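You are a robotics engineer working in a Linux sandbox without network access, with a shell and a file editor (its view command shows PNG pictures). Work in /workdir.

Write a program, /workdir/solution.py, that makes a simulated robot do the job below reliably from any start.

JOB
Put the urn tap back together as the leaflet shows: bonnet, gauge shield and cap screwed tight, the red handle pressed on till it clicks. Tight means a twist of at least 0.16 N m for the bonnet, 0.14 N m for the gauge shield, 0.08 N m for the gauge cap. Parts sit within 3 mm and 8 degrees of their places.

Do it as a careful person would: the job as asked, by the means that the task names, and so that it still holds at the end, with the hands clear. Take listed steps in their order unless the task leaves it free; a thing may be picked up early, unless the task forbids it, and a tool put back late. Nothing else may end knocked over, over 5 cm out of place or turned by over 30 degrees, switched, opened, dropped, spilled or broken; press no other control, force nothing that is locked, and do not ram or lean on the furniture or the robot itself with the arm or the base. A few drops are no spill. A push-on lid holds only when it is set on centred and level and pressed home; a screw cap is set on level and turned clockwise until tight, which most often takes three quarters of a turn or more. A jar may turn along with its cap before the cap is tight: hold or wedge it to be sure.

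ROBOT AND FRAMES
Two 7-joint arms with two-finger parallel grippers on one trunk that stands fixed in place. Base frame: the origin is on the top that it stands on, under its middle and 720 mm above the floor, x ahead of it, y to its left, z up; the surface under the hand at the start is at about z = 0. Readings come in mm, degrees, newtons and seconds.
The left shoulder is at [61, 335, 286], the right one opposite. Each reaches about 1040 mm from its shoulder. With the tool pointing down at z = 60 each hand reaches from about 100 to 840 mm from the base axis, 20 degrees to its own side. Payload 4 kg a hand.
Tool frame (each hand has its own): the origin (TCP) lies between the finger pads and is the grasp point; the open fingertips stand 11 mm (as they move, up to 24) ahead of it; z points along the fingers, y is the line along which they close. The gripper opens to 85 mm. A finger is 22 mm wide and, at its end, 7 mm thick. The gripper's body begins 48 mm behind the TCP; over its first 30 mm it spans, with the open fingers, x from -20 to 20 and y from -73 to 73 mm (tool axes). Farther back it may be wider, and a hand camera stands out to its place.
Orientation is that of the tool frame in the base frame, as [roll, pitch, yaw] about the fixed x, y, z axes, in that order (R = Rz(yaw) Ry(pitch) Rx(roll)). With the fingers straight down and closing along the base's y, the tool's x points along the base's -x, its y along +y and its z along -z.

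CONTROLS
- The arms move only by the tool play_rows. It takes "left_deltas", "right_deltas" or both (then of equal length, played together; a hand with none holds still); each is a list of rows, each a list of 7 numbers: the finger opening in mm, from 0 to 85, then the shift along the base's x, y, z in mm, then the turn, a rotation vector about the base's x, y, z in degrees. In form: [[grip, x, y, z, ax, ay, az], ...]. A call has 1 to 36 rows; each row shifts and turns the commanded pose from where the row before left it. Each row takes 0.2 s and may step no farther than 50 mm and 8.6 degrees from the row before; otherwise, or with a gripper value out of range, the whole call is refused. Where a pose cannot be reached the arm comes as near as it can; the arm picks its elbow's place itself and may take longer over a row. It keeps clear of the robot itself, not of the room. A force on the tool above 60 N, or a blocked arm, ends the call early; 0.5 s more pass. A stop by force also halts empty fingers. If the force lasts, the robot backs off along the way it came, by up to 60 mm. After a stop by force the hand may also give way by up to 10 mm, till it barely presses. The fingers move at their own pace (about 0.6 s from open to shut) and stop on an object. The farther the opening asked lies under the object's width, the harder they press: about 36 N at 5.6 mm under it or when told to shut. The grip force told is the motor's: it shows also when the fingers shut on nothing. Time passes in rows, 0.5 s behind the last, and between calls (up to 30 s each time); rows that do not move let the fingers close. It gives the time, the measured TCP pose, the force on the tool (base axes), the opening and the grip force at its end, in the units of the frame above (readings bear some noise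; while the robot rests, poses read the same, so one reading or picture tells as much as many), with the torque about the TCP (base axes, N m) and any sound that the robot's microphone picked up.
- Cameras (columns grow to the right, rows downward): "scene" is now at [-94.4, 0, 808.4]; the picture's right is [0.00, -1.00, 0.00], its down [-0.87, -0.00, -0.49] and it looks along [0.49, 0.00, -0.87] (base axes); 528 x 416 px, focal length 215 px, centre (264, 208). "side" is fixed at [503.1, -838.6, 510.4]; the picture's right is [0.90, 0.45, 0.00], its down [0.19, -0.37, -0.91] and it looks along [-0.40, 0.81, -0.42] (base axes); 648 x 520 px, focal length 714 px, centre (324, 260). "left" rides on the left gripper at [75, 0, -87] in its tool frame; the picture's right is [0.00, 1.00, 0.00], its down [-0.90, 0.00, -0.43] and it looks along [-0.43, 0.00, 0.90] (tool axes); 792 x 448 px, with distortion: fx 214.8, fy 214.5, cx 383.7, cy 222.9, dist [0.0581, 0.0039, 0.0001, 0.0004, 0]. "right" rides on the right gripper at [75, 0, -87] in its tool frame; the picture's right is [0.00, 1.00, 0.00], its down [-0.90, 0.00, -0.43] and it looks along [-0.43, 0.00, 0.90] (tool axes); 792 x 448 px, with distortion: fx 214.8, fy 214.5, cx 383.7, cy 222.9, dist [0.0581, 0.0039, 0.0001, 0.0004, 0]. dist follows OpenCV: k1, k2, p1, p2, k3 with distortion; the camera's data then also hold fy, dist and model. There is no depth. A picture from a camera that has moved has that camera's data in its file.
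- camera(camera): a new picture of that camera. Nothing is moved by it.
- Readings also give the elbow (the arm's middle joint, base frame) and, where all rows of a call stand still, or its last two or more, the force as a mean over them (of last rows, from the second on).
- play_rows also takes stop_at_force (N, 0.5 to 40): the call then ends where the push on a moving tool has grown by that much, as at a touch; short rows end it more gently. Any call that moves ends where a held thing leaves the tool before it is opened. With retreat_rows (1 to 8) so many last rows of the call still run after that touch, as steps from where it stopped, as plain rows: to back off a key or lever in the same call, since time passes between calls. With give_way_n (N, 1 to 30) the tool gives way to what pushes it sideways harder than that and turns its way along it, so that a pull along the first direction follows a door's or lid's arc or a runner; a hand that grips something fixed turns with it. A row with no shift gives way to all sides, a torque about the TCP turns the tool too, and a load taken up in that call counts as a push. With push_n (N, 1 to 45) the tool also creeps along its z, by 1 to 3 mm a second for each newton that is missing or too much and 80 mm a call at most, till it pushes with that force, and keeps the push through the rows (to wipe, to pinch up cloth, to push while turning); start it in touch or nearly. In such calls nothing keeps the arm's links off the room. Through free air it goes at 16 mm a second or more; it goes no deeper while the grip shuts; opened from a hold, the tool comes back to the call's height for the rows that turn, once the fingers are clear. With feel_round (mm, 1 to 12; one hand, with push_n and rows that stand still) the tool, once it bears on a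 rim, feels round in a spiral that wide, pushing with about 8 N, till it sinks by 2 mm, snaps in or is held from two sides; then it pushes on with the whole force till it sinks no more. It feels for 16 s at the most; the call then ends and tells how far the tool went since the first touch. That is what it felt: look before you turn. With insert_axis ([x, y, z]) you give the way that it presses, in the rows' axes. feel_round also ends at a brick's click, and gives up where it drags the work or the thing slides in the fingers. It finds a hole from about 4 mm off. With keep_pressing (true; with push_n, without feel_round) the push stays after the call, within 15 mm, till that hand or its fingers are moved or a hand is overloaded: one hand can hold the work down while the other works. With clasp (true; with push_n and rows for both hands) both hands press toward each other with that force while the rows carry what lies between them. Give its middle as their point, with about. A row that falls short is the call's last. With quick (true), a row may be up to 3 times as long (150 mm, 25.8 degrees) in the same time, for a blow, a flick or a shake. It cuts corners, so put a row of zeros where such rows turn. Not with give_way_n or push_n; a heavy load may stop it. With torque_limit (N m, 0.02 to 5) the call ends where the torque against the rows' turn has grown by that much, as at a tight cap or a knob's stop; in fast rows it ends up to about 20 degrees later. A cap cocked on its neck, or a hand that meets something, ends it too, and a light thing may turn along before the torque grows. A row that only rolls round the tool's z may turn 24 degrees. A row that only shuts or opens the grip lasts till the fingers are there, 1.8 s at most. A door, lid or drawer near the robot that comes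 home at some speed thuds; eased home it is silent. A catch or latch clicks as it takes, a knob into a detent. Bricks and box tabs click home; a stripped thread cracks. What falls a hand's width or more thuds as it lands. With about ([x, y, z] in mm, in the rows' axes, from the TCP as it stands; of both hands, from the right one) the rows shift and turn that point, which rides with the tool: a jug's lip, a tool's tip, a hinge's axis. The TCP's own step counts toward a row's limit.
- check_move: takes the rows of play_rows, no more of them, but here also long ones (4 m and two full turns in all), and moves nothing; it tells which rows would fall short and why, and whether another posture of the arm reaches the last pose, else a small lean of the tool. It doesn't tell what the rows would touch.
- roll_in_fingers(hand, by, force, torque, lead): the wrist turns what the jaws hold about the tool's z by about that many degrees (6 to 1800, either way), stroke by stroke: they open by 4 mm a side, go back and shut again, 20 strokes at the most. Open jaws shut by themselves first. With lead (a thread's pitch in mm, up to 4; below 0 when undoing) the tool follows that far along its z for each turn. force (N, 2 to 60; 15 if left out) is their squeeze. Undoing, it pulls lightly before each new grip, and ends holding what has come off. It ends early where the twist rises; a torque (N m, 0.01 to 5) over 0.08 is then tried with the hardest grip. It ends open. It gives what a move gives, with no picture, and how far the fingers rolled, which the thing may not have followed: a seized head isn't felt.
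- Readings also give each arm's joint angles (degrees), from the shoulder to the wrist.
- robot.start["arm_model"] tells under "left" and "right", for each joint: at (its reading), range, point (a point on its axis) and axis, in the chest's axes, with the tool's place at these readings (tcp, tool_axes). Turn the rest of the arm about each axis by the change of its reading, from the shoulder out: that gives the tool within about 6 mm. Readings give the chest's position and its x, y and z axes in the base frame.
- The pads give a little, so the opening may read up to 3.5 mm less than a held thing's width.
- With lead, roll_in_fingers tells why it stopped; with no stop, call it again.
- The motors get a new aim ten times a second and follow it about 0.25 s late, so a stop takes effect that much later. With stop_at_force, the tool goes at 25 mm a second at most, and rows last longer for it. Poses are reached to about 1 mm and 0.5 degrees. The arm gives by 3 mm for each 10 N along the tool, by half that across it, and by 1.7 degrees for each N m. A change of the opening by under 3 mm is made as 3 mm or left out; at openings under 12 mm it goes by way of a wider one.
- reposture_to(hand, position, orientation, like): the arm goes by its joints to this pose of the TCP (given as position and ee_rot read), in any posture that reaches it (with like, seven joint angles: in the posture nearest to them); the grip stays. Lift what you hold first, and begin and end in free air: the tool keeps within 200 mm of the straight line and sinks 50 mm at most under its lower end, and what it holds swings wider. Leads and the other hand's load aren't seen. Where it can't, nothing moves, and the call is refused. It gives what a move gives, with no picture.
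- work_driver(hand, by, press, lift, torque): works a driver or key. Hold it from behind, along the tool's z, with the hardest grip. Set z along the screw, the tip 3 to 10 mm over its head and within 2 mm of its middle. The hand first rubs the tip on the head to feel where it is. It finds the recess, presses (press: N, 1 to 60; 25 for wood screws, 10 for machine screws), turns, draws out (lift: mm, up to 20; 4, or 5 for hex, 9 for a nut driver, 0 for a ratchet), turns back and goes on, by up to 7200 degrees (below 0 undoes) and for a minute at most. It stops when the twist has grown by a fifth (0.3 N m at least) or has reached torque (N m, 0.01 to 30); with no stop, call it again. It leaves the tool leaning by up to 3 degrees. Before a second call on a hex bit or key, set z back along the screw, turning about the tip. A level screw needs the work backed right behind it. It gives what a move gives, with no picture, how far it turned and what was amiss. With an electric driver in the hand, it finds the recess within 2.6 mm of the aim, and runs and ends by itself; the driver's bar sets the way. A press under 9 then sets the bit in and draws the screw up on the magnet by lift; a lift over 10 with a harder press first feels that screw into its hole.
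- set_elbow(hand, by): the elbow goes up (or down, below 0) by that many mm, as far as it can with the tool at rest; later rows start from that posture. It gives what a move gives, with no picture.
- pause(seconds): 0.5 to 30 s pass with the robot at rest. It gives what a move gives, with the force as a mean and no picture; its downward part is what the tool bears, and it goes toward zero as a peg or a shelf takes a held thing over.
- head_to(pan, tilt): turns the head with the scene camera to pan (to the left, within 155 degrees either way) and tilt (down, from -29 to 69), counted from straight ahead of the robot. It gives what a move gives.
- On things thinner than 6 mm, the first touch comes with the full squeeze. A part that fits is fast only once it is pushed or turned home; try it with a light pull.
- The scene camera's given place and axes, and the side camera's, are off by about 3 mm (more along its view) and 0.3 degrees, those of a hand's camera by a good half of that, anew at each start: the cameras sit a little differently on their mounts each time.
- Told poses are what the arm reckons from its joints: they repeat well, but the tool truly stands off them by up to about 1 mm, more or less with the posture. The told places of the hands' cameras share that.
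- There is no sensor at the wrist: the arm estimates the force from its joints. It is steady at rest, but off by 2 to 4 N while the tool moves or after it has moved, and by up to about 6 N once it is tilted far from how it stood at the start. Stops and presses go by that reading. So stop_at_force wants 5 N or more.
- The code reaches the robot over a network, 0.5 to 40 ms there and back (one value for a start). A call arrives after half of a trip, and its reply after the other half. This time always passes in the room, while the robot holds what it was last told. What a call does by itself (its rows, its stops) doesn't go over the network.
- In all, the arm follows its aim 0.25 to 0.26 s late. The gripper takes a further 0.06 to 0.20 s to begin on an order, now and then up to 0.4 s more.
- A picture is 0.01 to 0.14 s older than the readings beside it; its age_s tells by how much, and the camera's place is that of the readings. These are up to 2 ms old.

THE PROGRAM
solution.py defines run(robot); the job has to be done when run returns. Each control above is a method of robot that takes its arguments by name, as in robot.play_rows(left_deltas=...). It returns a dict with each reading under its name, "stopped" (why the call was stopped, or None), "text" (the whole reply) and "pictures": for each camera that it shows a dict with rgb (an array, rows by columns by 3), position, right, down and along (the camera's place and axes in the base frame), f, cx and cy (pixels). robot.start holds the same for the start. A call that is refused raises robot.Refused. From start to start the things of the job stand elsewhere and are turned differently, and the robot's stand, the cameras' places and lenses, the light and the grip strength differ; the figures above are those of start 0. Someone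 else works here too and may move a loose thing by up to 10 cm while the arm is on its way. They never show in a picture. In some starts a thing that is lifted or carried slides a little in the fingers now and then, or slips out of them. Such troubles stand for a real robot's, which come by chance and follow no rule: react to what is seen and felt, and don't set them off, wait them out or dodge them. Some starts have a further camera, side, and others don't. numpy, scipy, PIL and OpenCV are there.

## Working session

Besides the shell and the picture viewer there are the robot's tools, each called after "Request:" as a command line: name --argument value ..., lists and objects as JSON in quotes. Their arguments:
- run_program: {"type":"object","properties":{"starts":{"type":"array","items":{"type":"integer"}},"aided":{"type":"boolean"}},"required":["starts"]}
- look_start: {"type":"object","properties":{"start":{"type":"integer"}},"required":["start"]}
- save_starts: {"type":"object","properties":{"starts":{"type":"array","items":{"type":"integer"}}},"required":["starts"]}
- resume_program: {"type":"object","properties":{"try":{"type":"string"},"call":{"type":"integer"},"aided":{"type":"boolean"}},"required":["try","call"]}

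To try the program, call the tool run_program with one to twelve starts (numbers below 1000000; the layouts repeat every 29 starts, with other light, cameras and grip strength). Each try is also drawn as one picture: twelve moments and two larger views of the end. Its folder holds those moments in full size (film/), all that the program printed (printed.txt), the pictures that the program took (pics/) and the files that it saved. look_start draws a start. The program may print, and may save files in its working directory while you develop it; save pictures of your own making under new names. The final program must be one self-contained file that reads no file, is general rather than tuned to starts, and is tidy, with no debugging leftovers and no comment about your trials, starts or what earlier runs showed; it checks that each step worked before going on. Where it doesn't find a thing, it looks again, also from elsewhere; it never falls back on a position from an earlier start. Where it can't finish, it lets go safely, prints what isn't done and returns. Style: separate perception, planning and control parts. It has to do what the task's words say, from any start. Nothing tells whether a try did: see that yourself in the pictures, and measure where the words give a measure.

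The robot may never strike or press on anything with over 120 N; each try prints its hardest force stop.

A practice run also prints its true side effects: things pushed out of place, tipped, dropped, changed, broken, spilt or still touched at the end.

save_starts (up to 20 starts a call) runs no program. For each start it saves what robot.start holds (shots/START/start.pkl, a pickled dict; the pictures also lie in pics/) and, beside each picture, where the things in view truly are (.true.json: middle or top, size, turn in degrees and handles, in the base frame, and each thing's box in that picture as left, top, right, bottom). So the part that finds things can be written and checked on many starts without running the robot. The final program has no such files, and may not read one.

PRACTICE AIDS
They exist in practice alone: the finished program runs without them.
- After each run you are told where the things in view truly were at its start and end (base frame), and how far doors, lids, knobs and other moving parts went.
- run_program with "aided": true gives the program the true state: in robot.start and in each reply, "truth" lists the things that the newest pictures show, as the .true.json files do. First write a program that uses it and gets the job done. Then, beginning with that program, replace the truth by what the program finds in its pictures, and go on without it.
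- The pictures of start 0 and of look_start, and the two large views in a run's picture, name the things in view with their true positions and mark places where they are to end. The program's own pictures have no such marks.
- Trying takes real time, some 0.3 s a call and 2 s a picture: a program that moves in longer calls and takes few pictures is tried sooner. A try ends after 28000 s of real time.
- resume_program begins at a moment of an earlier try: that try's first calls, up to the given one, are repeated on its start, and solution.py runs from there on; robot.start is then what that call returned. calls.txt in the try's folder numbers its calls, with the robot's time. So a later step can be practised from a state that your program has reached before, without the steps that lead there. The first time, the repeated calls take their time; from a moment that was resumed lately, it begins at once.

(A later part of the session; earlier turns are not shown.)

```bash
cd /workdir && wc -l src/*.py && cat mk.sh && ls | head -100 && cat tr.sh && cat rec.py
```

```text
   119 src/a_geometry.py
   153 src/b_shapes.py
   190 src/c_models.py
   106 src/d_view.py
    97 src/e_fit.py
    89 src/f_colour.py
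   355 src/g_find.py
   127 src/h_kin.py
   283 src/i_plan.py
   217 src/m_arm.py
   350 src/p_job.py
  2086 total
cat src/*.py dev.py > k.py
cat src/*.py wrap.py > solution.py
dev.py
e1.py
e10.py
e11.py
e12.py
e2.py
e3.py
e4.py
e5.py
e6.py
e7.py
e8.py
e9.py
eB.py
ed.py
explib.py
fix1.py
fix10.py
fix11.py
fix12.py
fix2.py
fix3.py
fix4.py
fix5.py
fix6.py
fix7.py
fix8.py
fix9.py
gripcal.pkl
jab.py
jab2.py
jab3.py
k.py
mc.py
mk.sh
mkexp.py
mkres.py
o1.txt
o2.txt
pics
pl.py
pre1.py
pre2.py
pre3.py
pre4.py
pre5.py
pre6.py
pre7.py
rec.py
runs
sealrows.pkl
sheet.py
shots
show.py
sol_dev_034.py
solution.py
springcases.pkl
src
src_bak_037
src_bak_043
src_bak_049
src_bak_051
src_bak_053
src_bak_057
st1.py
start0
surv.py
t1.py
t10.py
t100.py
t101.py
t102.py
t103.py
t104.py
t105.py
t106.py
t107.py
t108.py
t109.py
t11.py
t110.py
t111.py
t112.py
t113.py
t114.py
t115.py
t116.py
t12.py
t13.py
t14.py
t15.py
t16.py
t17.py
t18.py
t19.py
t2.py
t20.py
t21.py
t22.py
t3.py
#!/bin/sh
# tr.sh run start : events only
f=$(ls -d runs/$(printf %03d ${1#0})_start${2:-*})/trace.txt
grep -E "TROUBLE|SIGHT|MATCH|>>|REFUSED|check_move|roll|stopped|thud|snap|push_n|SURVEY" $f | cut -c1-${3:-190}
from k import *
class Rec:
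    def __init__(s,run,start=None):
        d=glob.glob(f'runs/{int(run):03d}_start{"*" if start is None else start}')[0]; s.dir=d
        s.__dict__.update(pickle.load(open(d+'/rec.pkl','rb')))
        if 'pics' not in s.__dict__: s.pics=sum((pickle.load(open(f,'rb')) for f in sorted(glob.glob(d+'/recpics*.pkl'))),[])
        if 'arm_model' not in s.start: s.start=pickle.load(open(glob.glob('runs/034_start'+d.split('start')[1])[0]+'/rec.pkl','rb'))['start']
        st=s.start; chest=Pose(np.array(st["chest position"],float),Rotation.from_matrix(np.array(st["chest axes"],float).T).as_matrix())
        s.A={h:ArmModel(st['arm_model'][h],chest) for h in HANDS}; s.views={}
    def pic(s,i):
        p=dict(s.pics[i]); p['rgb']=cv2.imdecode(p['rgb'],1); return p
    def un(s,x):
        if isinstance(x,tuple):
            if x[0]=='view':
                if x[1] not in s.views: s.views[x[1]]=View(s.pic(x[1]))
                v=copy(s.views[x[1]]); v.pose=Pose(x[2],x[3]); v.covered=cv2.imdecode(x[4],0); v.index=x[1]; return v
            if x[0]=='pose': return Pose(x[1],x[2])
            if x[0]=='load': return Load(x[1],s.un(x[2]),*x[3:])
            if x[0]=='step': return step_of(x[1])
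            if x[0]=='kind': return next(k for k in [TAP,BLOCK,*PARTS.values()] if k.label==x[1])
            if x[0]=='match': return Match(s.un(x[1]),x[2],0,x[3])
        if isinstance(x,list): return [s.un(a) for a in x]
        if isinstance(x,dict): return {a:s.un(b) for a,b in x.items()}
        return x
    def event(s,i):
        e=s.events[i]; sc=Scene([s.A[h].foot for h in HANDS]); sc.__dict__.update(s.un(e['state']))
        for o in s.events[:i+1]:
            if 'maps' in o:
                sc.free,sc.clutter=o['maps'][0],o['maps'][1].astype(float)
                if o is not e and len(o['maps'])>2: sc.strange=o['maps'][2]
        if e['what']!='survey': sc.wall=sc.wall or 700
        return sc,s.un(e['args']),e
def edgepts(shape,pose,v):
    p,_=shape.edges(pose.local(v.pose.p)); return pose.apply(p)
def truepose(name,e):
    t=e['truth'].get(PARTS[name].label); return t and np.array(t['centre'])
```

```bash
cd /workdir && cat src/g_find.py
```

```text
def tilt_of(pose):
    """0 for an upright thing, 90 for one that lies, 180 for one upside down."""
    return 90 * round(angle_between(pose.axis, Z) / 90)


def yaw_of(pose):
    return bearing(pose.axis if tilt_of(pose) == 90 else pose.R[:, 0] * pose.axis[2])


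def postures(kind):
    """The ways in which a thing can rest on the table: its tilt, its turn end for end, and whether it is on edge."""
    if kind is TAP or kind is BLOCK:
        return [(0, 0, False)] + [(0, 180, False)] * (kind is BLOCK)
    return ([(0, 0, False), (90, 0, False)] + [(90, 180, False), (180, 0, False)] * (not kind.two_ended)
            + [(90, 0, True), (90, 180, True)] * (not kind.round))


def silhouette_colour(kind, pose, views):
    """How well a thing in this pose would have its colour in the pictures."""
    shares = []
    for view in views:
        mask = view.draw(np.zeros_like(view.covered), kind.shape.placed(pose)) > view.covered
        if mask.any():
            shares.append(likeness(view, kind.colour)[mask].mean() / 255)
    return np.mean(shares) if shares else 0.0


def footprint_peaks(kind, tilt, views, favour, floor, count=4):
    """Places and yaws where a patch of a thing's colour, as large as its footprint, has bare table round it."""
    def mean_over(mask, values):
        return cv2.filter2D(values, -1, np.float32(mask / mask.sum()), borderType=cv2.BORDER_CONSTANT)

    corners = kind.resting(tilt).apply(kind.shape.corners)
    level = min(kind.level, (1 if kind.clear else 0.7) * corners[:, 2].max())
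    patch = colour_map(views, kind.colour, floor + level)
    bare = np.full_like(patch, 0.5) if floor else bare_map(views, 0.6 * level)
    outline = cv2.convexHull(np.float32(corners[:, :2]))[:, 0]
    reach = int(np.hypot(*outline.T).max() / CELL) + 8
    responses, yaws = [], [0] if kind.round and tilt != 90 else np.arange(0, 360 if kind is TAP else 180, 10)
    for yaw in yaws:
        inside = np.zeros((2 * reach + 1,) * 2, np.uint8)
        cells = outline @ turn(Z, yaw)[:2, :2].T / CELL + reach
        cv2.fillConvexPoly(inside, np.int32(cells[:, ::-1] * 8), 1, shift=3)
        near, far = (cv2.dilate(inside, np.ones((n, n))) for n in (7, 13))
        contrast = mean_over(inside, patch) - mean_over(near - inside, patch)
        responses.append(contrast * (0.1 + mean_over(far - near, bare) ** 2))
    response, which, peaks = favour * np.max(responses, 0), np.argmax(responses, 0), []
    least = max(0.04, 0.3 * response.max())
    while len(peaks) < count and response.max() > least:
        cell = np.unravel_index(response.argmax(), response.shape)
        peaks.append((GROUND[cell] + floor * Z, yaws[which[cell]], response[cell]))
        response[level_distance(GROUND, GROUND[cell]) < min(reach * CELL, 60)] = 0
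    return peaks


def nearest_views(views, points, count=3):
    """The nearest views that show a fair share of some points."""
    seeing = [view for view in views if view.shows(points).mean() > 0.4]
    return sorted(seeing, key=lambda view: np.linalg.norm(view.pose.p - points.mean(0)))[:count]


def settle(kind, guess, views, reach, turns):
    """Fit a thing that rests on the table, from a guess that may be off by reach and turned by up to turns."""
    middle = guess.apply(kind.middle)
    views = nearest_views(views, guess.apply(kind.shape.corners))
    if not views:
        return Match(guess)
    if kind.round and tilt_of(guess) != 90:
        turns = 0.0
    pixel = np.linalg.norm(views[0].pose.p - middle) / views[0].focal[0]
    guesses = [guess.turned(turn(Z, yaw), middle) for yaw in np.linspace(-turns, turns, 2 * int(0.8 * turns ** 0.5) + 1)]
    guess = shift_search(kind.shape, guesses, views, level_shifts(reach, max(pixel, reach / 10)))
    match = fit(kind.shape, guess, views, (3, 3, 0.5, 0, 0, min(turns, 5)), kind.middle, reaches=(2, 1.5, 1.2, 1.2))
    match.colour = min(silhouette_colour(kind, match.pose, views) * (3 if kind.clear and not tilt_of(guess) else 1), 1)
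    return match


def candidates(kind, views, favour, floor=0.0):
    """Matches for a thing that rests anywhere at the height floor; favour is a map of how likely each place is."""
    matches, peaks = [], {}
    for tilt, flip, on_edge in postures(kind):
        if tilt not in peaks:
            peaks[tilt] = footprint_peaks(kind, tilt, views, favour, floor)
        for place, yaw, response in peaks[tilt]:
            guess = kind.resting(tilt, place, yaw + flip, on_edge)
            matches.append(settle(kind, guess, views, 8, 8 if kind.long else 30))
            matches[-1].footprint = response * (0.7 if tilt and not kind.long else 1)
    return [match for match in matches if match.convincing and favour[cell_of(match.pose.apply(kind.middle))]]


def close_match(kind, believed, views, crisp=(0, 0)):
    """The best match near a believed pose, in whichever posture the thing may have been mistaken for that."""
    lies, matches = tilt_of(believed) == 90, []
    for tilt, flip, on_edge in postures(kind):
        if (tilt == 90) == lies or not kind.long:
            guess = kind.resting(tilt, kind.place(believed), yaw_of(believed) + flip, on_edge)
            match = settle(kind, guess, views, 10, (8 if lies else 30) if kind.long else 90)
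            match.score *= match.score > crisp[tilt == 90]
            match.score += 0.03 * (angle_between(guess.axis, believed.axis) < 6)
            matches.append(match)
    return max(matches, key=lambda match: match.score * (match.colour + 0.1) ** 0.5)


def still_there(kind, believed, view):
    """Whether a view shows a thing where it is believed to be."""
    match = close_match(kind, believed, [view])
    shift = match.pose.apply(kind.middle) - believed.apply(kind.middle)
    return match.convincing and np.linalg.norm(np.cross(shift, unit(believed.p - view.pose.p))) < 4.5


ROOM_CELL, ROOM_MOST = 2 * CELL, 60.0
FAINT = dict(spring=0.05, tube=0.22, shield=0.42)  # how well, in edges and colour, these have to show against the tap


def clutter_heights(views, occupied):
    """A map of how high unknown things may stand.

    Navy plates are stands with a post on them; large pale things are leaflets, which slope up and away.
    """
    def patches(colour, least, size):
        mask = ndimage.binary_closing(occupied & (colour_map(views, colour, 0) > least), np.ones((5, 5)))
        return ndimage.binary_opening(ndimage.binary_fill_holes(mask), np.ones((size, size)))

    occupied = ndimage.binary_opening(ndimage.binary_fill_holes(occupied), np.ones((4, 4)))
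    leaflets = ndimage.binary_dilation(patches("white", 0.3, 36), iterations=8) & occupied
    slopes = np.minimum(1.8 * CELL * np.cumsum(leaflets, 0), 270) * leaflets
    return np.max([45 * occupied, 180 * patches("navy", 0.15, 24), slopes], axis=0)


def distance_grid(heights):
    """For each cell of the room, its distance from what a map of heights shows; exact up to 20 cells."""
    level = np.dstack([cv2.distanceTransform(np.uint8(z >= heights), cv2.DIST_L2, cv2.DIST_MASK_PRECISE)
                       for z in np.arange(0, 375, ROOM_CELL)]).clip(0, 99)
    grid = level.copy()
    for up in range(1, 21):
        np.minimum(grid[..., up:], np.hypot(level[..., :-up], up), out=grid[..., up:])
    return (grid - 1) * ROOM_CELL


class Scene:
    """What is believed to stand where."""

    def __init__(self, feet):
        self.fixed = [(MAST, at())] + [(ARM_FOOT, Pose(foot)) for foot in feet]
        self.tap = self.block = None
        self.free = self.strange = None  # maps of the free mat, and of the unknown things that have been there all along
        self.clutter = self.wall = None  # a grid of distances from unknown things, and how far ahead the wall is
        self.loose, self.fitted = {}, {}  # poses of the parts that are not yet in the tap, and of those that are
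        self.handled = {}  # the parts that have been in a hand, each as the load that it last was
        self.seen_at = {}  # where each part was when a close look last showed it
        self.ruled_out = []  # parts, each with a place where a close look showed something else

    def assembly(self, but=None):
        """Shapes and poses of the tap and of what is in it."""
        parts = [(PARTS[name].shape, pose) for name, pose in self.fitted.items() if name != but]
        return [(TAP.shape, self.tap)] + parts if self.tap else []

    def things(self, but=None):
        """Shapes and poses of all that is known."""
        parts = [(PARTS[name].shape, pose) for name, pose in self.loose.items() if name != but]
        return self.fixed + self.assembly(but) + parts + [(BLOCK.shape, self.block)] * bool(self.block)

    def apart(self, views, floor=0.0):
        """The views, less what the known things stand in front of where they rise above some floor."""
        hulls = [hull for shape, pose in self.things() for hull in shape.placed(pose) if hull[:, 2].max() > floor]
        return [view.cover(hulls) for view in views]

    def in_tap(self, shape, pose, but=None):
        """A shape less the edges that the tap and its parts hide when it has this pose."""
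        for other, place in self.assembly(but):
            if other is not shape:
                shape = shape.behind(other, pose.inverse() @ place)
        return shape

    def from_clutter(self, points):
        """How far points are from the nearest unknown thing, or from the wall."""
        cells = np.moveaxis((points - GROUND[0, 0]) / ROOM_CELL, -1, 0)
        return np.minimum(ndimage.map_coordinates(self.clutter, cells, order=1, mode="nearest"), self.wall - points[..., 0])

    def room(self, points, but=None):
        """How far points are from the nearest thing, up to ROOM_MOST."""
        room = np.minimum(self.from_clutter(points), ROOM_MOST)
        for shape, pose in self.things(but):
            corners = pose.apply(shape.corners)
            near = ((points > corners.min(0) - ROOM_MOST) & (points < corners.max(0) + ROOM_MOST)).all(-1)
            if near.any():
                room[near] = np.minimum(room[near], shape.distance(pose.local(points[near])))
        return room

    def survey(self, views):
        """Find anew, in pictures of the whole table, all that is loose on it."""
        self.loose, self.block = {}, None
        self.tap = self.tap or self.search(TAP, views)
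        if not self.tap:
            return
        self.block = self.search(BLOCK, views)
        if "tube" not in self.fitted and (pose := self.tube_in_block(views)):
            self.loose["tube"] = pose
        for name in PARTS:
            if name not in self.fitted and name not in self.loose:
                self.find(name, views, self.handled[name].last_place if name in self.handled else self.seen_at.get(name))
        self.wall = self.wall or far_edge(views)
        views = self.apart(views)
        bare = bare_map(views, 0) * (colour_map(views, "white", 0) < 0.8)
        self.free = (bare == 1) & (colour_map(views, "mat", 0) > 0.2)
        self.strange = bare == 0 if self.strange is None else self.strange & (bare < 1)
        self.clutter = distance_grid(ndimage.maximum_filter(clutter_heights(views, bare == 0), 2)[::2, ::2])

    def search(self, kind, views, left=None):
        """The likeliest pose of a thing on the table, or None.

        One that has left a place is looked for round that, and not among the things that have been there all along.
        """
        def merit(match):
            place = match.pose.apply(kind.middle)
            doubts = sum(other is kind and level_distance(place, there) < 20 for other, there in self.ruled_out)
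            return match.score * match.colour * match.footprint * 0.3 ** doubts

        if left is None:
            favour = 1 / (1 + (level_distance(GROUND, self.tap.p if self.tap else 250 * X) / 520) ** 4)
        else:
            favour = ~ndimage.binary_fill_holes(self.strange) / (1 + (level_distance(GROUND, left) / 320) ** 2)
        matches = candidates(kind, self.apart(views), favour)
        if left is not None and kind.height < 60 and PLATE.distance(self.tap.local(left * LEVEL)) < 120:
            matches += candidates(kind, self.apart(views, PLATE_TOP), favour * self.plate_map(kind), PLATE_TOP)
        return max(matches, key=merit).pose if matches else None

    def plate_map(self, kind):
        """Where on the tap's base plate a thing can be made out: a pale one not on the white lettering."""
        places = self.tap.local(GROUND + 3 * Z)
        return PLATE.inside(places) & ~(LETTERING.inside(places) & (kind.colour not in HUES)) & (kind is not BLOCK)

    def find(self, name, views, left):
        """Search the pictures for a part, which may have left some place."""
        if pose := name == "tube" and self.tube_in_block(views) or self.search(PARTS[name], views, left):
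            self.loose[name] = pose

    def tube_in_block(self, views):
        """The tube's pose if it stands in the draining block, else None."""
        if not self.block:
            return None
        guess = self.block @ TUBE_IN_BLOCK
        shape = PARTS["tube"].shape.only(lambda points, eye: points[:, 2] > 40)
        match = fit(shape, guess, nearest_views(views, guess.apply([[0, 0, 90]])), (0.6, 0.6, 0.3, 0.5, 0.5, 0), reaches=(2, 1.5, 1.2))
        return match.pose if match.score > 0.08 else None

    def sight(self, name, views):
        """Correct a loose part's pose from close pictures; tells whether the last of them bears it out.

        If the part has moved, the older pictures are taken out of the list.
        """
        kind, believed, newest = PARTS[name], self.loose.pop(name), views[-1:]
        if name == "tube" and self.block and level_distance(believed.p, self.block.p) < 30 and not tilt_of(believed):
            self.sight_block(views)
            self.find(name, views, believed.p)
            return name in self.loose
        floor = kind.place(believed)[2]
        if not nearest_views(self.apart(newest, floor), believed.apply(kind.shape.corners)):
            self.loose[name] = believed
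            return True
        if len(views) > 1 and not still_there(kind, believed, *self.apart(newest, floor)):
            del views[:-1]
        match = close_match(kind, believed, self.apart(views, floor), kind.crisp)
        if not match.convincing:
            del views[:-1]
            self.rule_out(name, believed)
            self.find(name, newest, believed.p)
            return False
        if len(views) > 1:
            spread = (2, 2, 0.5, 0, 0, 3 * (tilt_of(match.pose) == 90 or not kind.round))
            match = fit(kind.shape, match.pose, self.apart(views[-2:], floor), spread, kind.middle)
        self.loose[name], self.seen_at[name] = match.pose, match.pose.p
        return True

    def sight_block(self, views):
        """Correct the draining block's pose from close pictures, or search the last of them for it."""
        believed, self.block = self.block, None
        match = settle(BLOCK, believed, self.apart(views[-1:]), 6, 4)
        if match.convincing:
            self.block = fit(BLOCK.shape, match.pose, self.apart(views), (2, 2, 1, 0, 0, 2)).pose
        else:
            self.block = self.search(BLOCK, views[-1:], believed.p)

    def rule_out(self, name, pose):
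        """Note that what was taken for a part did not turn out to be it."""
        self.ruled_out.append((PARTS[name], pose.apply(PARTS[name].middle)))

    def match_in_tap(self, name, guess, views):
        """The pose of a part on its way into the tap, which may sit higher than guessed; None if it is not seen."""
        kind, shape = PARTS[name], self.in_tap(PARTS[name].shape, guess, name)
        shifts = np.vstack([level_shifts(min(3 + z / 2, 7), 1) + z * Z for z in range(-2, 18)])
        match = fit(shape, shift_search(shape, [guess], views, shifts), views, (1, 1, 1.5, 2, 2, 4 * (not kind.round)),
                    kind.middle, reaches=(2, 1.5, 1.2))
        match.colour = silhouette_colour(kind, match.pose, views)
        self.dbg = match
        seen = match.score > 0.3 and match.score * match.colour > FAINT[name] if name in FAINT else match.convincing
        return match.pose if seen else None

    def sight_fitted(self, step, views):
        """Note where a part is that may be in the tap; tells whether it sits in its place. The last view looks straight down."""
        name, home = step.part, self.tap @ at(step.x, 0, step.home)
        self.loose.pop(name, None)
        if step.sunk:
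            face = home.apply(ring_samples(PARTS[name].width / 2 - 2, PARTS[name].height, 1)[0])
            lit, shaded = (sampled(views[-1], colour, face)[0].mean() > 0.6 for colour in (PARTS[name].colour, "rust"))
            pose = self.match_in_tap(name, home.at_height(step.rests - 4), views) if lit else home if shaded else None
        else:
            pose = self.match_in_tap(name, home, views)
        if pose and pose.p[2] < home.p[2] + step.slack and level_distance(pose.p, home.p) < 6:
            self.fitted[name] = home
        elif pose:
            self.loose[name] = pose
        return name in self.fitted

    def sight_target(self, step, views):
        """Where a part's underside has to be as it first meets something, and where as it comes to rest."""
        shape = self.in_tap(TAP.shape, self.tap)
        guess = shift_search(shape, [Pose(self.tap.p * LEVEL, turn(Z, yaw_of(self.tap)))], views, level_shifts(4, 0.8))
        self.tap = tap = fit(shape, guess, views, (2, 2, 1.5, 0.15, 0.15, 1), [step.x, 0, 60], reaches=(2, 1.5, 1.2)).pose
        rim = shape.only(lambda points, eye: (level_distance(points, step.x * X) < 16) & (points[:, 2] > 50))
        tap = fit(rim, tap, views, (0.7, 0.7, 0.3, 0, 0, 0), reaches=(1.5, 1.2)).pose
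        meets, rests = tap.apply([[step.x, 0, step.meets], [step.x, 0, step.rests]])
        if step.over and PARTS[step.over].colour != "glass":
            kind, guess = PARTS[step.over], tap @ at(step.x, 0, step_of(step.over).home)
            top = self.in_tap(kind.shape, guess, step.over).only(lambda points, eye: points[:, 2] > kind.height - 12)
            guess = shift_search(top, [guess], views, level_shifts(1.5 + kind.height / 12, 0.5))
            place = fit(top, guess, views, (1, 1, 0.4, 0, 0, 0), reaches=(1.5, 1.2, 1.2)).pose.p
            meets = place * LEVEL + meets[2] * Z
        return meets, rests if step.centred else meets * LEVEL + rests[2] * Z

    def sight_load(self, load, view, tool, opening):
        """Correct the pose of a part in the fingers if a picture clearly shows it elsewhere; tells whether it does."""
        held, kind, view = load.pose, load.kind, view.seen_from(tool)
        shape = self.in_tap(kind.shape, tool @ held).finer()
        if kind.soft:
            shape = shape.only(lambda points, eye: abs(held.apply(points)[:, 1]) < 0.3 * opening)
        pads, axes = fingertips(opening) * Z, np.column_stack([np.cross(Y, held.axis), Y, held.axis])

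        def best(guesses, shifts, slack):
            if not kind.round:
                guesses = [guess.turned(turn(guess.axis, angle)) for guess in guesses for angle in range(-16, 17, 8)]
            guess = shift_search(shape, guesses, [view], shifts)
            return fit(shape, guess, [view], (0.4, 0.3, slack, 0.3, 1.5 * slack, 4 * (not kind.round)), guess.local(pads), axes,
                       reaches=(2, 1.5, 1.2))

        there = best([held], np.zeros((1, 3)), 0.5)
        moved = best([held.turned(turn(Y, angle), pads) for angle in (range(-12, 13, 3) if kind.long else [0])],
                     np.outer(np.arange(-16, 16.1, 0.5), -tool.R[2]), 1.0)
        self.dbg = there, moved
        slid = moved.score > there.score + 0.2 and moved.evidence > 1.5 * there.evidence and moved.score > 0.5
        if slid:
            load.pose = moved.pose
        return slid
```

```bash
cd /workdir && cat src/p_job.py
```

```text
# ======================================================================================
# The job
# ======================================================================================

TRIES_A_STEP, SURVEYS_A_STEP, MOVES_A_FETCH, AIMS_A_GRIP, PLANS_A_CHOICE, ROUTES_A_PLAN = 14, 12, 7, 4, 60, 2
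ABOVE_THE_TAP = 205.0
# Shifts of the aim along the tool's x and y. The fingers centre a part along y, so x is the less certain.
NUDGES = ((0, 0), (-0.8, 0), (0.8, 0), (0, 0.6), (0, 0), (0.8, 0), (-0.8, 0), (0, -0.6))


class Assembler:
    """Carries out the leaflet's steps, with one arm at work and the other parked."""

    def __init__(self, robot):
        self.arms = Body(robot).arms
        self.scene = Scene([arm.model.foot for arm in self.arms.values()])
        self.planner = Planner(self.scene, {hand: arm.model for hand, arm in self.arms.items()})
        self.arm = None  # the one that is not parked
        self.spots = {name: [] for name in PARTS}  # where each part has been put down
        self.surveys = 0  # how often the table has been looked over in this step

    # ---- getting about

    def routes(self, arm, goal):
        return self.planner.routes(arm.hand, arm.aim, arm.twist, goal, hand_points(arm.opening, arm.load),
                                   lowest=0 if arm.load else ABOVE_THE_TAP + 25)

    @staticmethod
    def follow(arm, legs):
        for leg, shift in zip(legs, (CAREFUL, FAST, CAREFUL)):
            if max(arm.aim.gap(leg[-1])) > 0.5:
                arm.move(*leg, shift=shift, rest=int(leg is legs[-1] or max(leg[-1].gap(legs[-1][-1])) < 0.5))

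    def park(self, arm):
        """Take an arm out of the way, high and to its own side."""
        goal = arm.model.station(*PARK)
        climbs = self.planner.climbs(arm.hand, arm.aim, max(arm.aim.p[2], goal.p[2] + 40))
        ways = chain(islice(self.routes(arm, goal), 0, 15, 2) if self.scene.clutter is not None else (),
                     ([up, arm.model.arc(up[-1], goal, arm.twist), [goal]] for up in climbs))
        if legs := next((legs for legs in ways if arm.reaches(sum(legs, []))), None):
            self.follow(arm, legs)
        else:
            arm.play(arm.steps(climbs[0], CAREFUL))
            if not arm.reposture(goal.at_height(climbs[0][-1].p[2])):
                raise Trouble("the arm finds no way to its side")
        if abs(arm.joints - arm.usual_posture(arm.aim)).max() > 30:
            arm.reposture(arm.aim)
        self.arm = None

    def begin(self, plans):
        """Go to the first pose of the first plan that an arm can carry out, and return that plan, or None."""
        if self.arm:
            self.arm.raise_elbow()
        for plan in islice(plans, PLANS_A_CHOICE):
            arm = self.arms[plan.hand]
            if self.arm not in (None, arm):
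                self.park(self.arm)
            if not arm.load and abs(arm.opening - plan.opening) > 3:
                arm.set_opening(plan.opening)
            routes = (legs for legs in islice(self.routes(arm, plan.poses[0]), 3 * ROUTES_A_PLAN)
                      if self.planner.arm_stays_clear(arm.hand, arm.joints, [arm.aim, *sum(legs, []), *plan.poses[1:]]))
            for legs in islice(routes, ROUTES_A_PLAN):
                if arm.reaches(sum(legs, []) + plan.poses[1:]):
                    self.arm = arm
                    self.follow(arm, legs)
                    return plan
        return None

    # ---- looking

    def survey(self, name):
        """Look over the whole table, from further places too if the part or the tap is not seen."""
        if self.arm:
            self.park(self.arm)
        self.surveys += 1
        views = []
        for stations in SURVEYS:
            for arm in self.arms.values():
                self.arm = arm
                arm.set_opening(85)
                for station in stations:
                    way = arm.model.arc(arm.aim, arm.model.station(*station), arm.twist)
                    if arm.reaches(way):
                        arm.move(*way, shift=FAST, rest=1)
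                        views.append(arm.picture())
                self.park(arm)
            self.scene.survey(views)
            if name in self.scene.loose:
                return
        raise Trouble("it is not to be seen" if self.scene.tap else "the tap is not to be seen")

    def loaded_picture(self):
        """Take a picture, make sure in it that the held part has not slid, and return what else it shows."""
        arm, view = self.arm, self.arm.picture()
        if self.scene.sight_load(arm.load, view, arm.pose, arm.opening):
            raise Trouble("it has slid in the fingers")
        return view.cover(arm.load.kind.shape.placed(arm.pose @ arm.load.pose))

    # ---- handling parts

    def grasp(self, name, part, grip):
        """Go slowly to the grip, close the fingers on a part that has this pose, and return the load."""
        arm, kind, opening = self.arm, PARTS[name], self.arm.opening
        if not arm.creep(grip.p - arm.aim.p) and arm.pose.gap(grip)[0] > 2.5:
            raise Trouble("the fingers met something on their way to it")
        arm.close_on(kind)
        self.scene.loose.pop(name, None)
        if not (arm.holds and kind.width - 5 < arm.opening < opening - 5):
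            self.scene.rule_out(name, part)
            raise Trouble("the fingers did not close on it")
        held = arm.pose.inverse() @ part
        held = held.turned(swing(held.axis, held.axis * [1, 0, 1]))
        self.scene.handled[name] = Load(name, Pose(held.p * [1, 0, 1], held.R), part.apply(kind.middle))
        return self.scene.handled[name]

    def take(self, name, plan, views):
        """Add two looks to the views of a part and take it as planned; tells whether it was where the plan has it."""
        arm = self.arm
        part = self.scene.loose[name] = plan.part
        for poses in ([], plan.poses[1:3]):
            if poses:
                arm.move(*(part @ plan.part.inverse() @ pose for pose in poses), rest=1)
            views.append(arm.picture())
            if not self.scene.sight(name, views):
                return False
            part = self.scene.loose[name]
            distance, angle = part.gap(plan.part)
            if distance > 4 or angle > 12 or angle_between(part.axis, plan.part.axis) > 5:
                return False
        near, grip, lifted, out = (part @ plan.part.inverse() @ pose for pose in plan.poses[2:])
        arm.move(near)
        arm.load = self.grasp(name, part, grip)
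        arm.move(lifted, shift=2 * SLOW)
        arm.move(out, rest=1)
        return True

    def take_back(self, step, inserters):
        """Take a part that is not right in the tap, and lift it out."""
        part = self.scene.loose.pop(step.part)
        plan = self.begin(self.planner.extractions(step, part, inserters))
        if not plan:
            raise Trouble("no hand can get at it")
        arm = self.arm
        arm.move(*plan.poses[1:3])
        load = self.grasp(step.part, part, plan.poses[3])
        if step.torque:
            arm.roll(-1500, torque=1)
            arm.close_on(load.kind)
        arm.load = load
        arm.move(arm.aim.shifted(10 * Z), shift=SLOW)
        self.rise(step)

    def set_down(self, inserters):
        """Put the held part on a free spot, upright if the grip allows."""
        arm, load = self.arm, self.arm.load
        self.scene.sight_load(load, arm.picture(), arm.pose, arm.opening)
        plan = self.begin(self.planner.set_downs(arm.hand, arm.aim, load, arm.opening, inserters, self.spots[load.name]))
        if not plan:
            raise Trouble("there is no place to put it down")
        self.spots[load.name].append(plan.part.apply(load.kind.middle))
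        planned = load.pose
        self.scene.sight_load(load, arm.picture(), arm.pose, arm.opening)
        down = plan.poses[1] @ planned @ load.pose.inverse()
        down = down.shifted(max(1 - down.apply(hand_points(arm.opening))[:, 2].min(), 0) * Z)
        arm.move(down.shifted(20 * Z))
        arm.creep(-20.3 * Z)
        arm.let_go(plan.opening)
        self.scene.loose[load.name] = plan.part
        arm.move(arm.aim.backed(STAND_OFF + 10), shift=3 * SLOW)

    def fetch(self, step, inserters):
        """Get a part into a hand that reaches the tap, upright and held from straight above."""
        if step.part in self.scene.loose and self.scene.loose[step.part].p[2] > 50:
            self.take_back(step, inserters)
            self.set_down(inserters)
        views = []
        for _ in range(MOVES_A_FETCH):
            if step.part not in self.scene.loose:
                views.clear()
                self.survey(step.part)
            plan = self.begin(self.planner.fetches(step.part, inserters))
            if not plan:
                del self.scene.loose[step.part]
                raise Trouble("no hand can get at it")
            if self.take(step.part, plan, views):
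                if plan.direct:
                    return
                views.clear()
                self.set_down(inserters)
        if step.part in self.scene.loose:
            self.scene.rule_out(step.part, self.scene.loose.pop(step.part))
        raise Trouble("it could not be got into a good grip")

    def lower(self, step, plan, nudge):
        """Sight the held part's place and lower the part until it rests there; tells whether it went in."""
        arm = self.arm
        views = [self.loaded_picture()]
        arm.move(*plan.poses[1:3], rest=1)
        views.append(self.loaded_picture())
        meets, rests = self.scene.sight_target(step, views)
        meets, underside = meets + arm.aim.R @ [*nudge, 0], arm.load.pose.p

        def height():
            return arm.pose.apply(underside)[2]

        def sink(by, shift=SLOW):
            goal = height() + by[2]
            if arm.creep(by, shift) or height() < rests[2] + 1.2:
                return True
            if step.torque:
                arm.feel_in()
                arm.creep(min(goal - height(), 0) * Z, shift)
            return height() < goal + 1.2

        arm.move(arm.aim.shifted((meets - arm.pose.apply(underside)) * LEVEL))
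        lowest = rests[2] - 2 * bool(step.torque)
        entered = arm.line_up(meets + 2.5 * Z, underside) and sink(max(lowest - height(), -6.5) * Z, GENTLE)
        if entered and step.centred:
            entered = sink(rests + (step.centred - step.rests) * Z - arm.pose.apply(underside))
        if entered and height() > rests[2] + 1.2:
            sink((lowest - height()) * Z)
        self.scene.sight_load(arm.load, arm.picture(), arm.pose, arm.opening)
        return max(height(), arm.pose.apply(arm.load.pose.p)[2]) < rests[2] + step.play

    def insert(self, step, nudges):
        """Bring the held part into its place, with a slightly different aim after each miss."""
        arm = self.arm
        for nudge in islice(nudges, AIMS_A_GRIP):
            plan = self.begin(self.planner.insertions(step, arm.hand, arm.load))
            if not plan:
                raise Trouble("the hand does not reach its place")
            if self.lower(step, plan, nudge):
                return
            arm.move(arm.aim.at_height(plan.poses[2].p[2]), shift=2 * SLOW)
        raise Trouble("it does not go in")

    def screw_tight(self, step):
        """Screw the part down till the twist is reached, and again to be sure that it no longer gives."""
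        arm = self.arm
        for _ in range(6):
            tight, turned = arm.roll(400, step.torque)
            if tight and turned < 20:
                return
        raise Trouble("it does not get tight")

    def rise(self, step):
        """Draw the hand straight up, till it and its load are clear of the tap and of the part that was put in."""
        arm, kind = self.arm, PARTS[step.part]
        top = self.scene.tap.p[2] + max(step.clears, (step.home + kind.height) * (not arm.load))
        lowest = arm.aim.apply(hand_points(arm.opening, arm.load))[:, 2].min()
        arm.move(arm.aim.shifted(max(top + 15 - lowest, 0) * Z), shift=3 * SLOW)

    def inspect(self, step):
        """Look at a part's place, from another side too if need be; tells whether the part sits there."""
        plans = self.planner.inspections(step)
        if arm := self.arm:
            plans.sort(key=lambda plan: (plan.hand != arm.hand, sum(arm.aim.gap(plan.poses[0]))))
        for first in (0, len(plans) // 3 + 1):
            if plan := self.begin(plans[first:]):
                views = [self.arm.picture()]
                self.arm.move(*plan.poses[1:], rest=1)
                if self.scene.sight_fitted(step, views + [self.arm.picture()]):
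                    return True
        return False

    def inserters(self, step):
        """The hands that reach a part's place."""
        return [hand for hand in HANDS if self.planner.insertions(step, hand)] or list(HANDS)

    def assemble(self, step, nudges):
        """One try at one step of the leaflet."""
        if not self.scene.tap:
            self.survey(step.part)
        self.fetch(step, self.inserters(step))
        self.insert(step, nudges)
        if step.torque:
            self.screw_tight(step)
        else:
            self.arm.let_go(self.arm.opening + 10)
        self.rise(step)
        if step.clicks and not self.arm.press_till_click():
            raise Trouble("it does not click")
        if not self.inspect(step):
            raise Trouble("it does not sit in its place")

    def get_clear(self, step):
        """After trouble, take the hand away from what it was at, and put down what it still holds."""
        arm = self.arm
        if not arm or not self.scene.tap:
            return
        if not arm.load:
            arm.set_opening(max(arm.opening, PARTS[step.part].width + 12))
        if level_distance(arm.aim.p, self.scene.tap.apply(step.x * X)) < 25:
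            self.rise(step)
        elif arm.aim.p[2] < 100:
            arm.move(arm.aim.backed(STAND_OFF))
        if arm.load:
            self.set_down(self.inserters(step))

    def recover(self, step):
        """After trouble, get clear and look for a lost part in the tap; tells whether the step is done all the same."""
        self.get_clear(step)
        load = step.part not in self.scene.loose and self.scene.handled.get(step.part)
        if not (load and level_distance(load.last_place, self.scene.tap.apply(step.x * X)) < 90 and self.inspect(step)):
            return False
        if step.torque or step.clicks:  # nothing shows that it is fast, so it is put on anew
            self.scene.loose[step.part] = self.scene.fitted.pop(step.part)
        return step.part in self.scene.fitted

    def carry_out(self, step):
        """Try a step until it is done; tells whether it is."""
        nudges, self.surveys = cycle(NUDGES), 0
        for tries in range(TRIES_A_STEP):
            try:
                if not (tries and self.recover(step)):
                    self.assemble(step, nudges)
                return True
            except Trouble as trouble:
                print(f"{PARTS[step.part].label}: {trouble}")
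            if self.surveys >= SURVEYS_A_STEP:
                break
        return False

    def withdraw(self, step):
        """Leave the hand empty and out of the way."""
        with suppress(Trouble):
            self.get_clear(step)
        with suppress(Trouble):
            if self.arm and self.arm.load:
                self.arm.creep(-self.arm.aim.p[2] * Z)
                self.arm.let_go(self.arm.opening + 12)
            if self.arm:
                self.park(self.arm)

    def run(self):
        for arm in self.arms.values():
            with suppress(Trouble):
                self.park(arm)
        left = list(STEPS)
        while left and self.carry_out(left[0]):
            del left[0]
        self.withdraw(left[0] if left else STEPS[-1])
        if left:
            print("Not done:", ", ".join(PARTS[step.part].label for step in left))


def run(robot):
    Assembler(robot).run()
```

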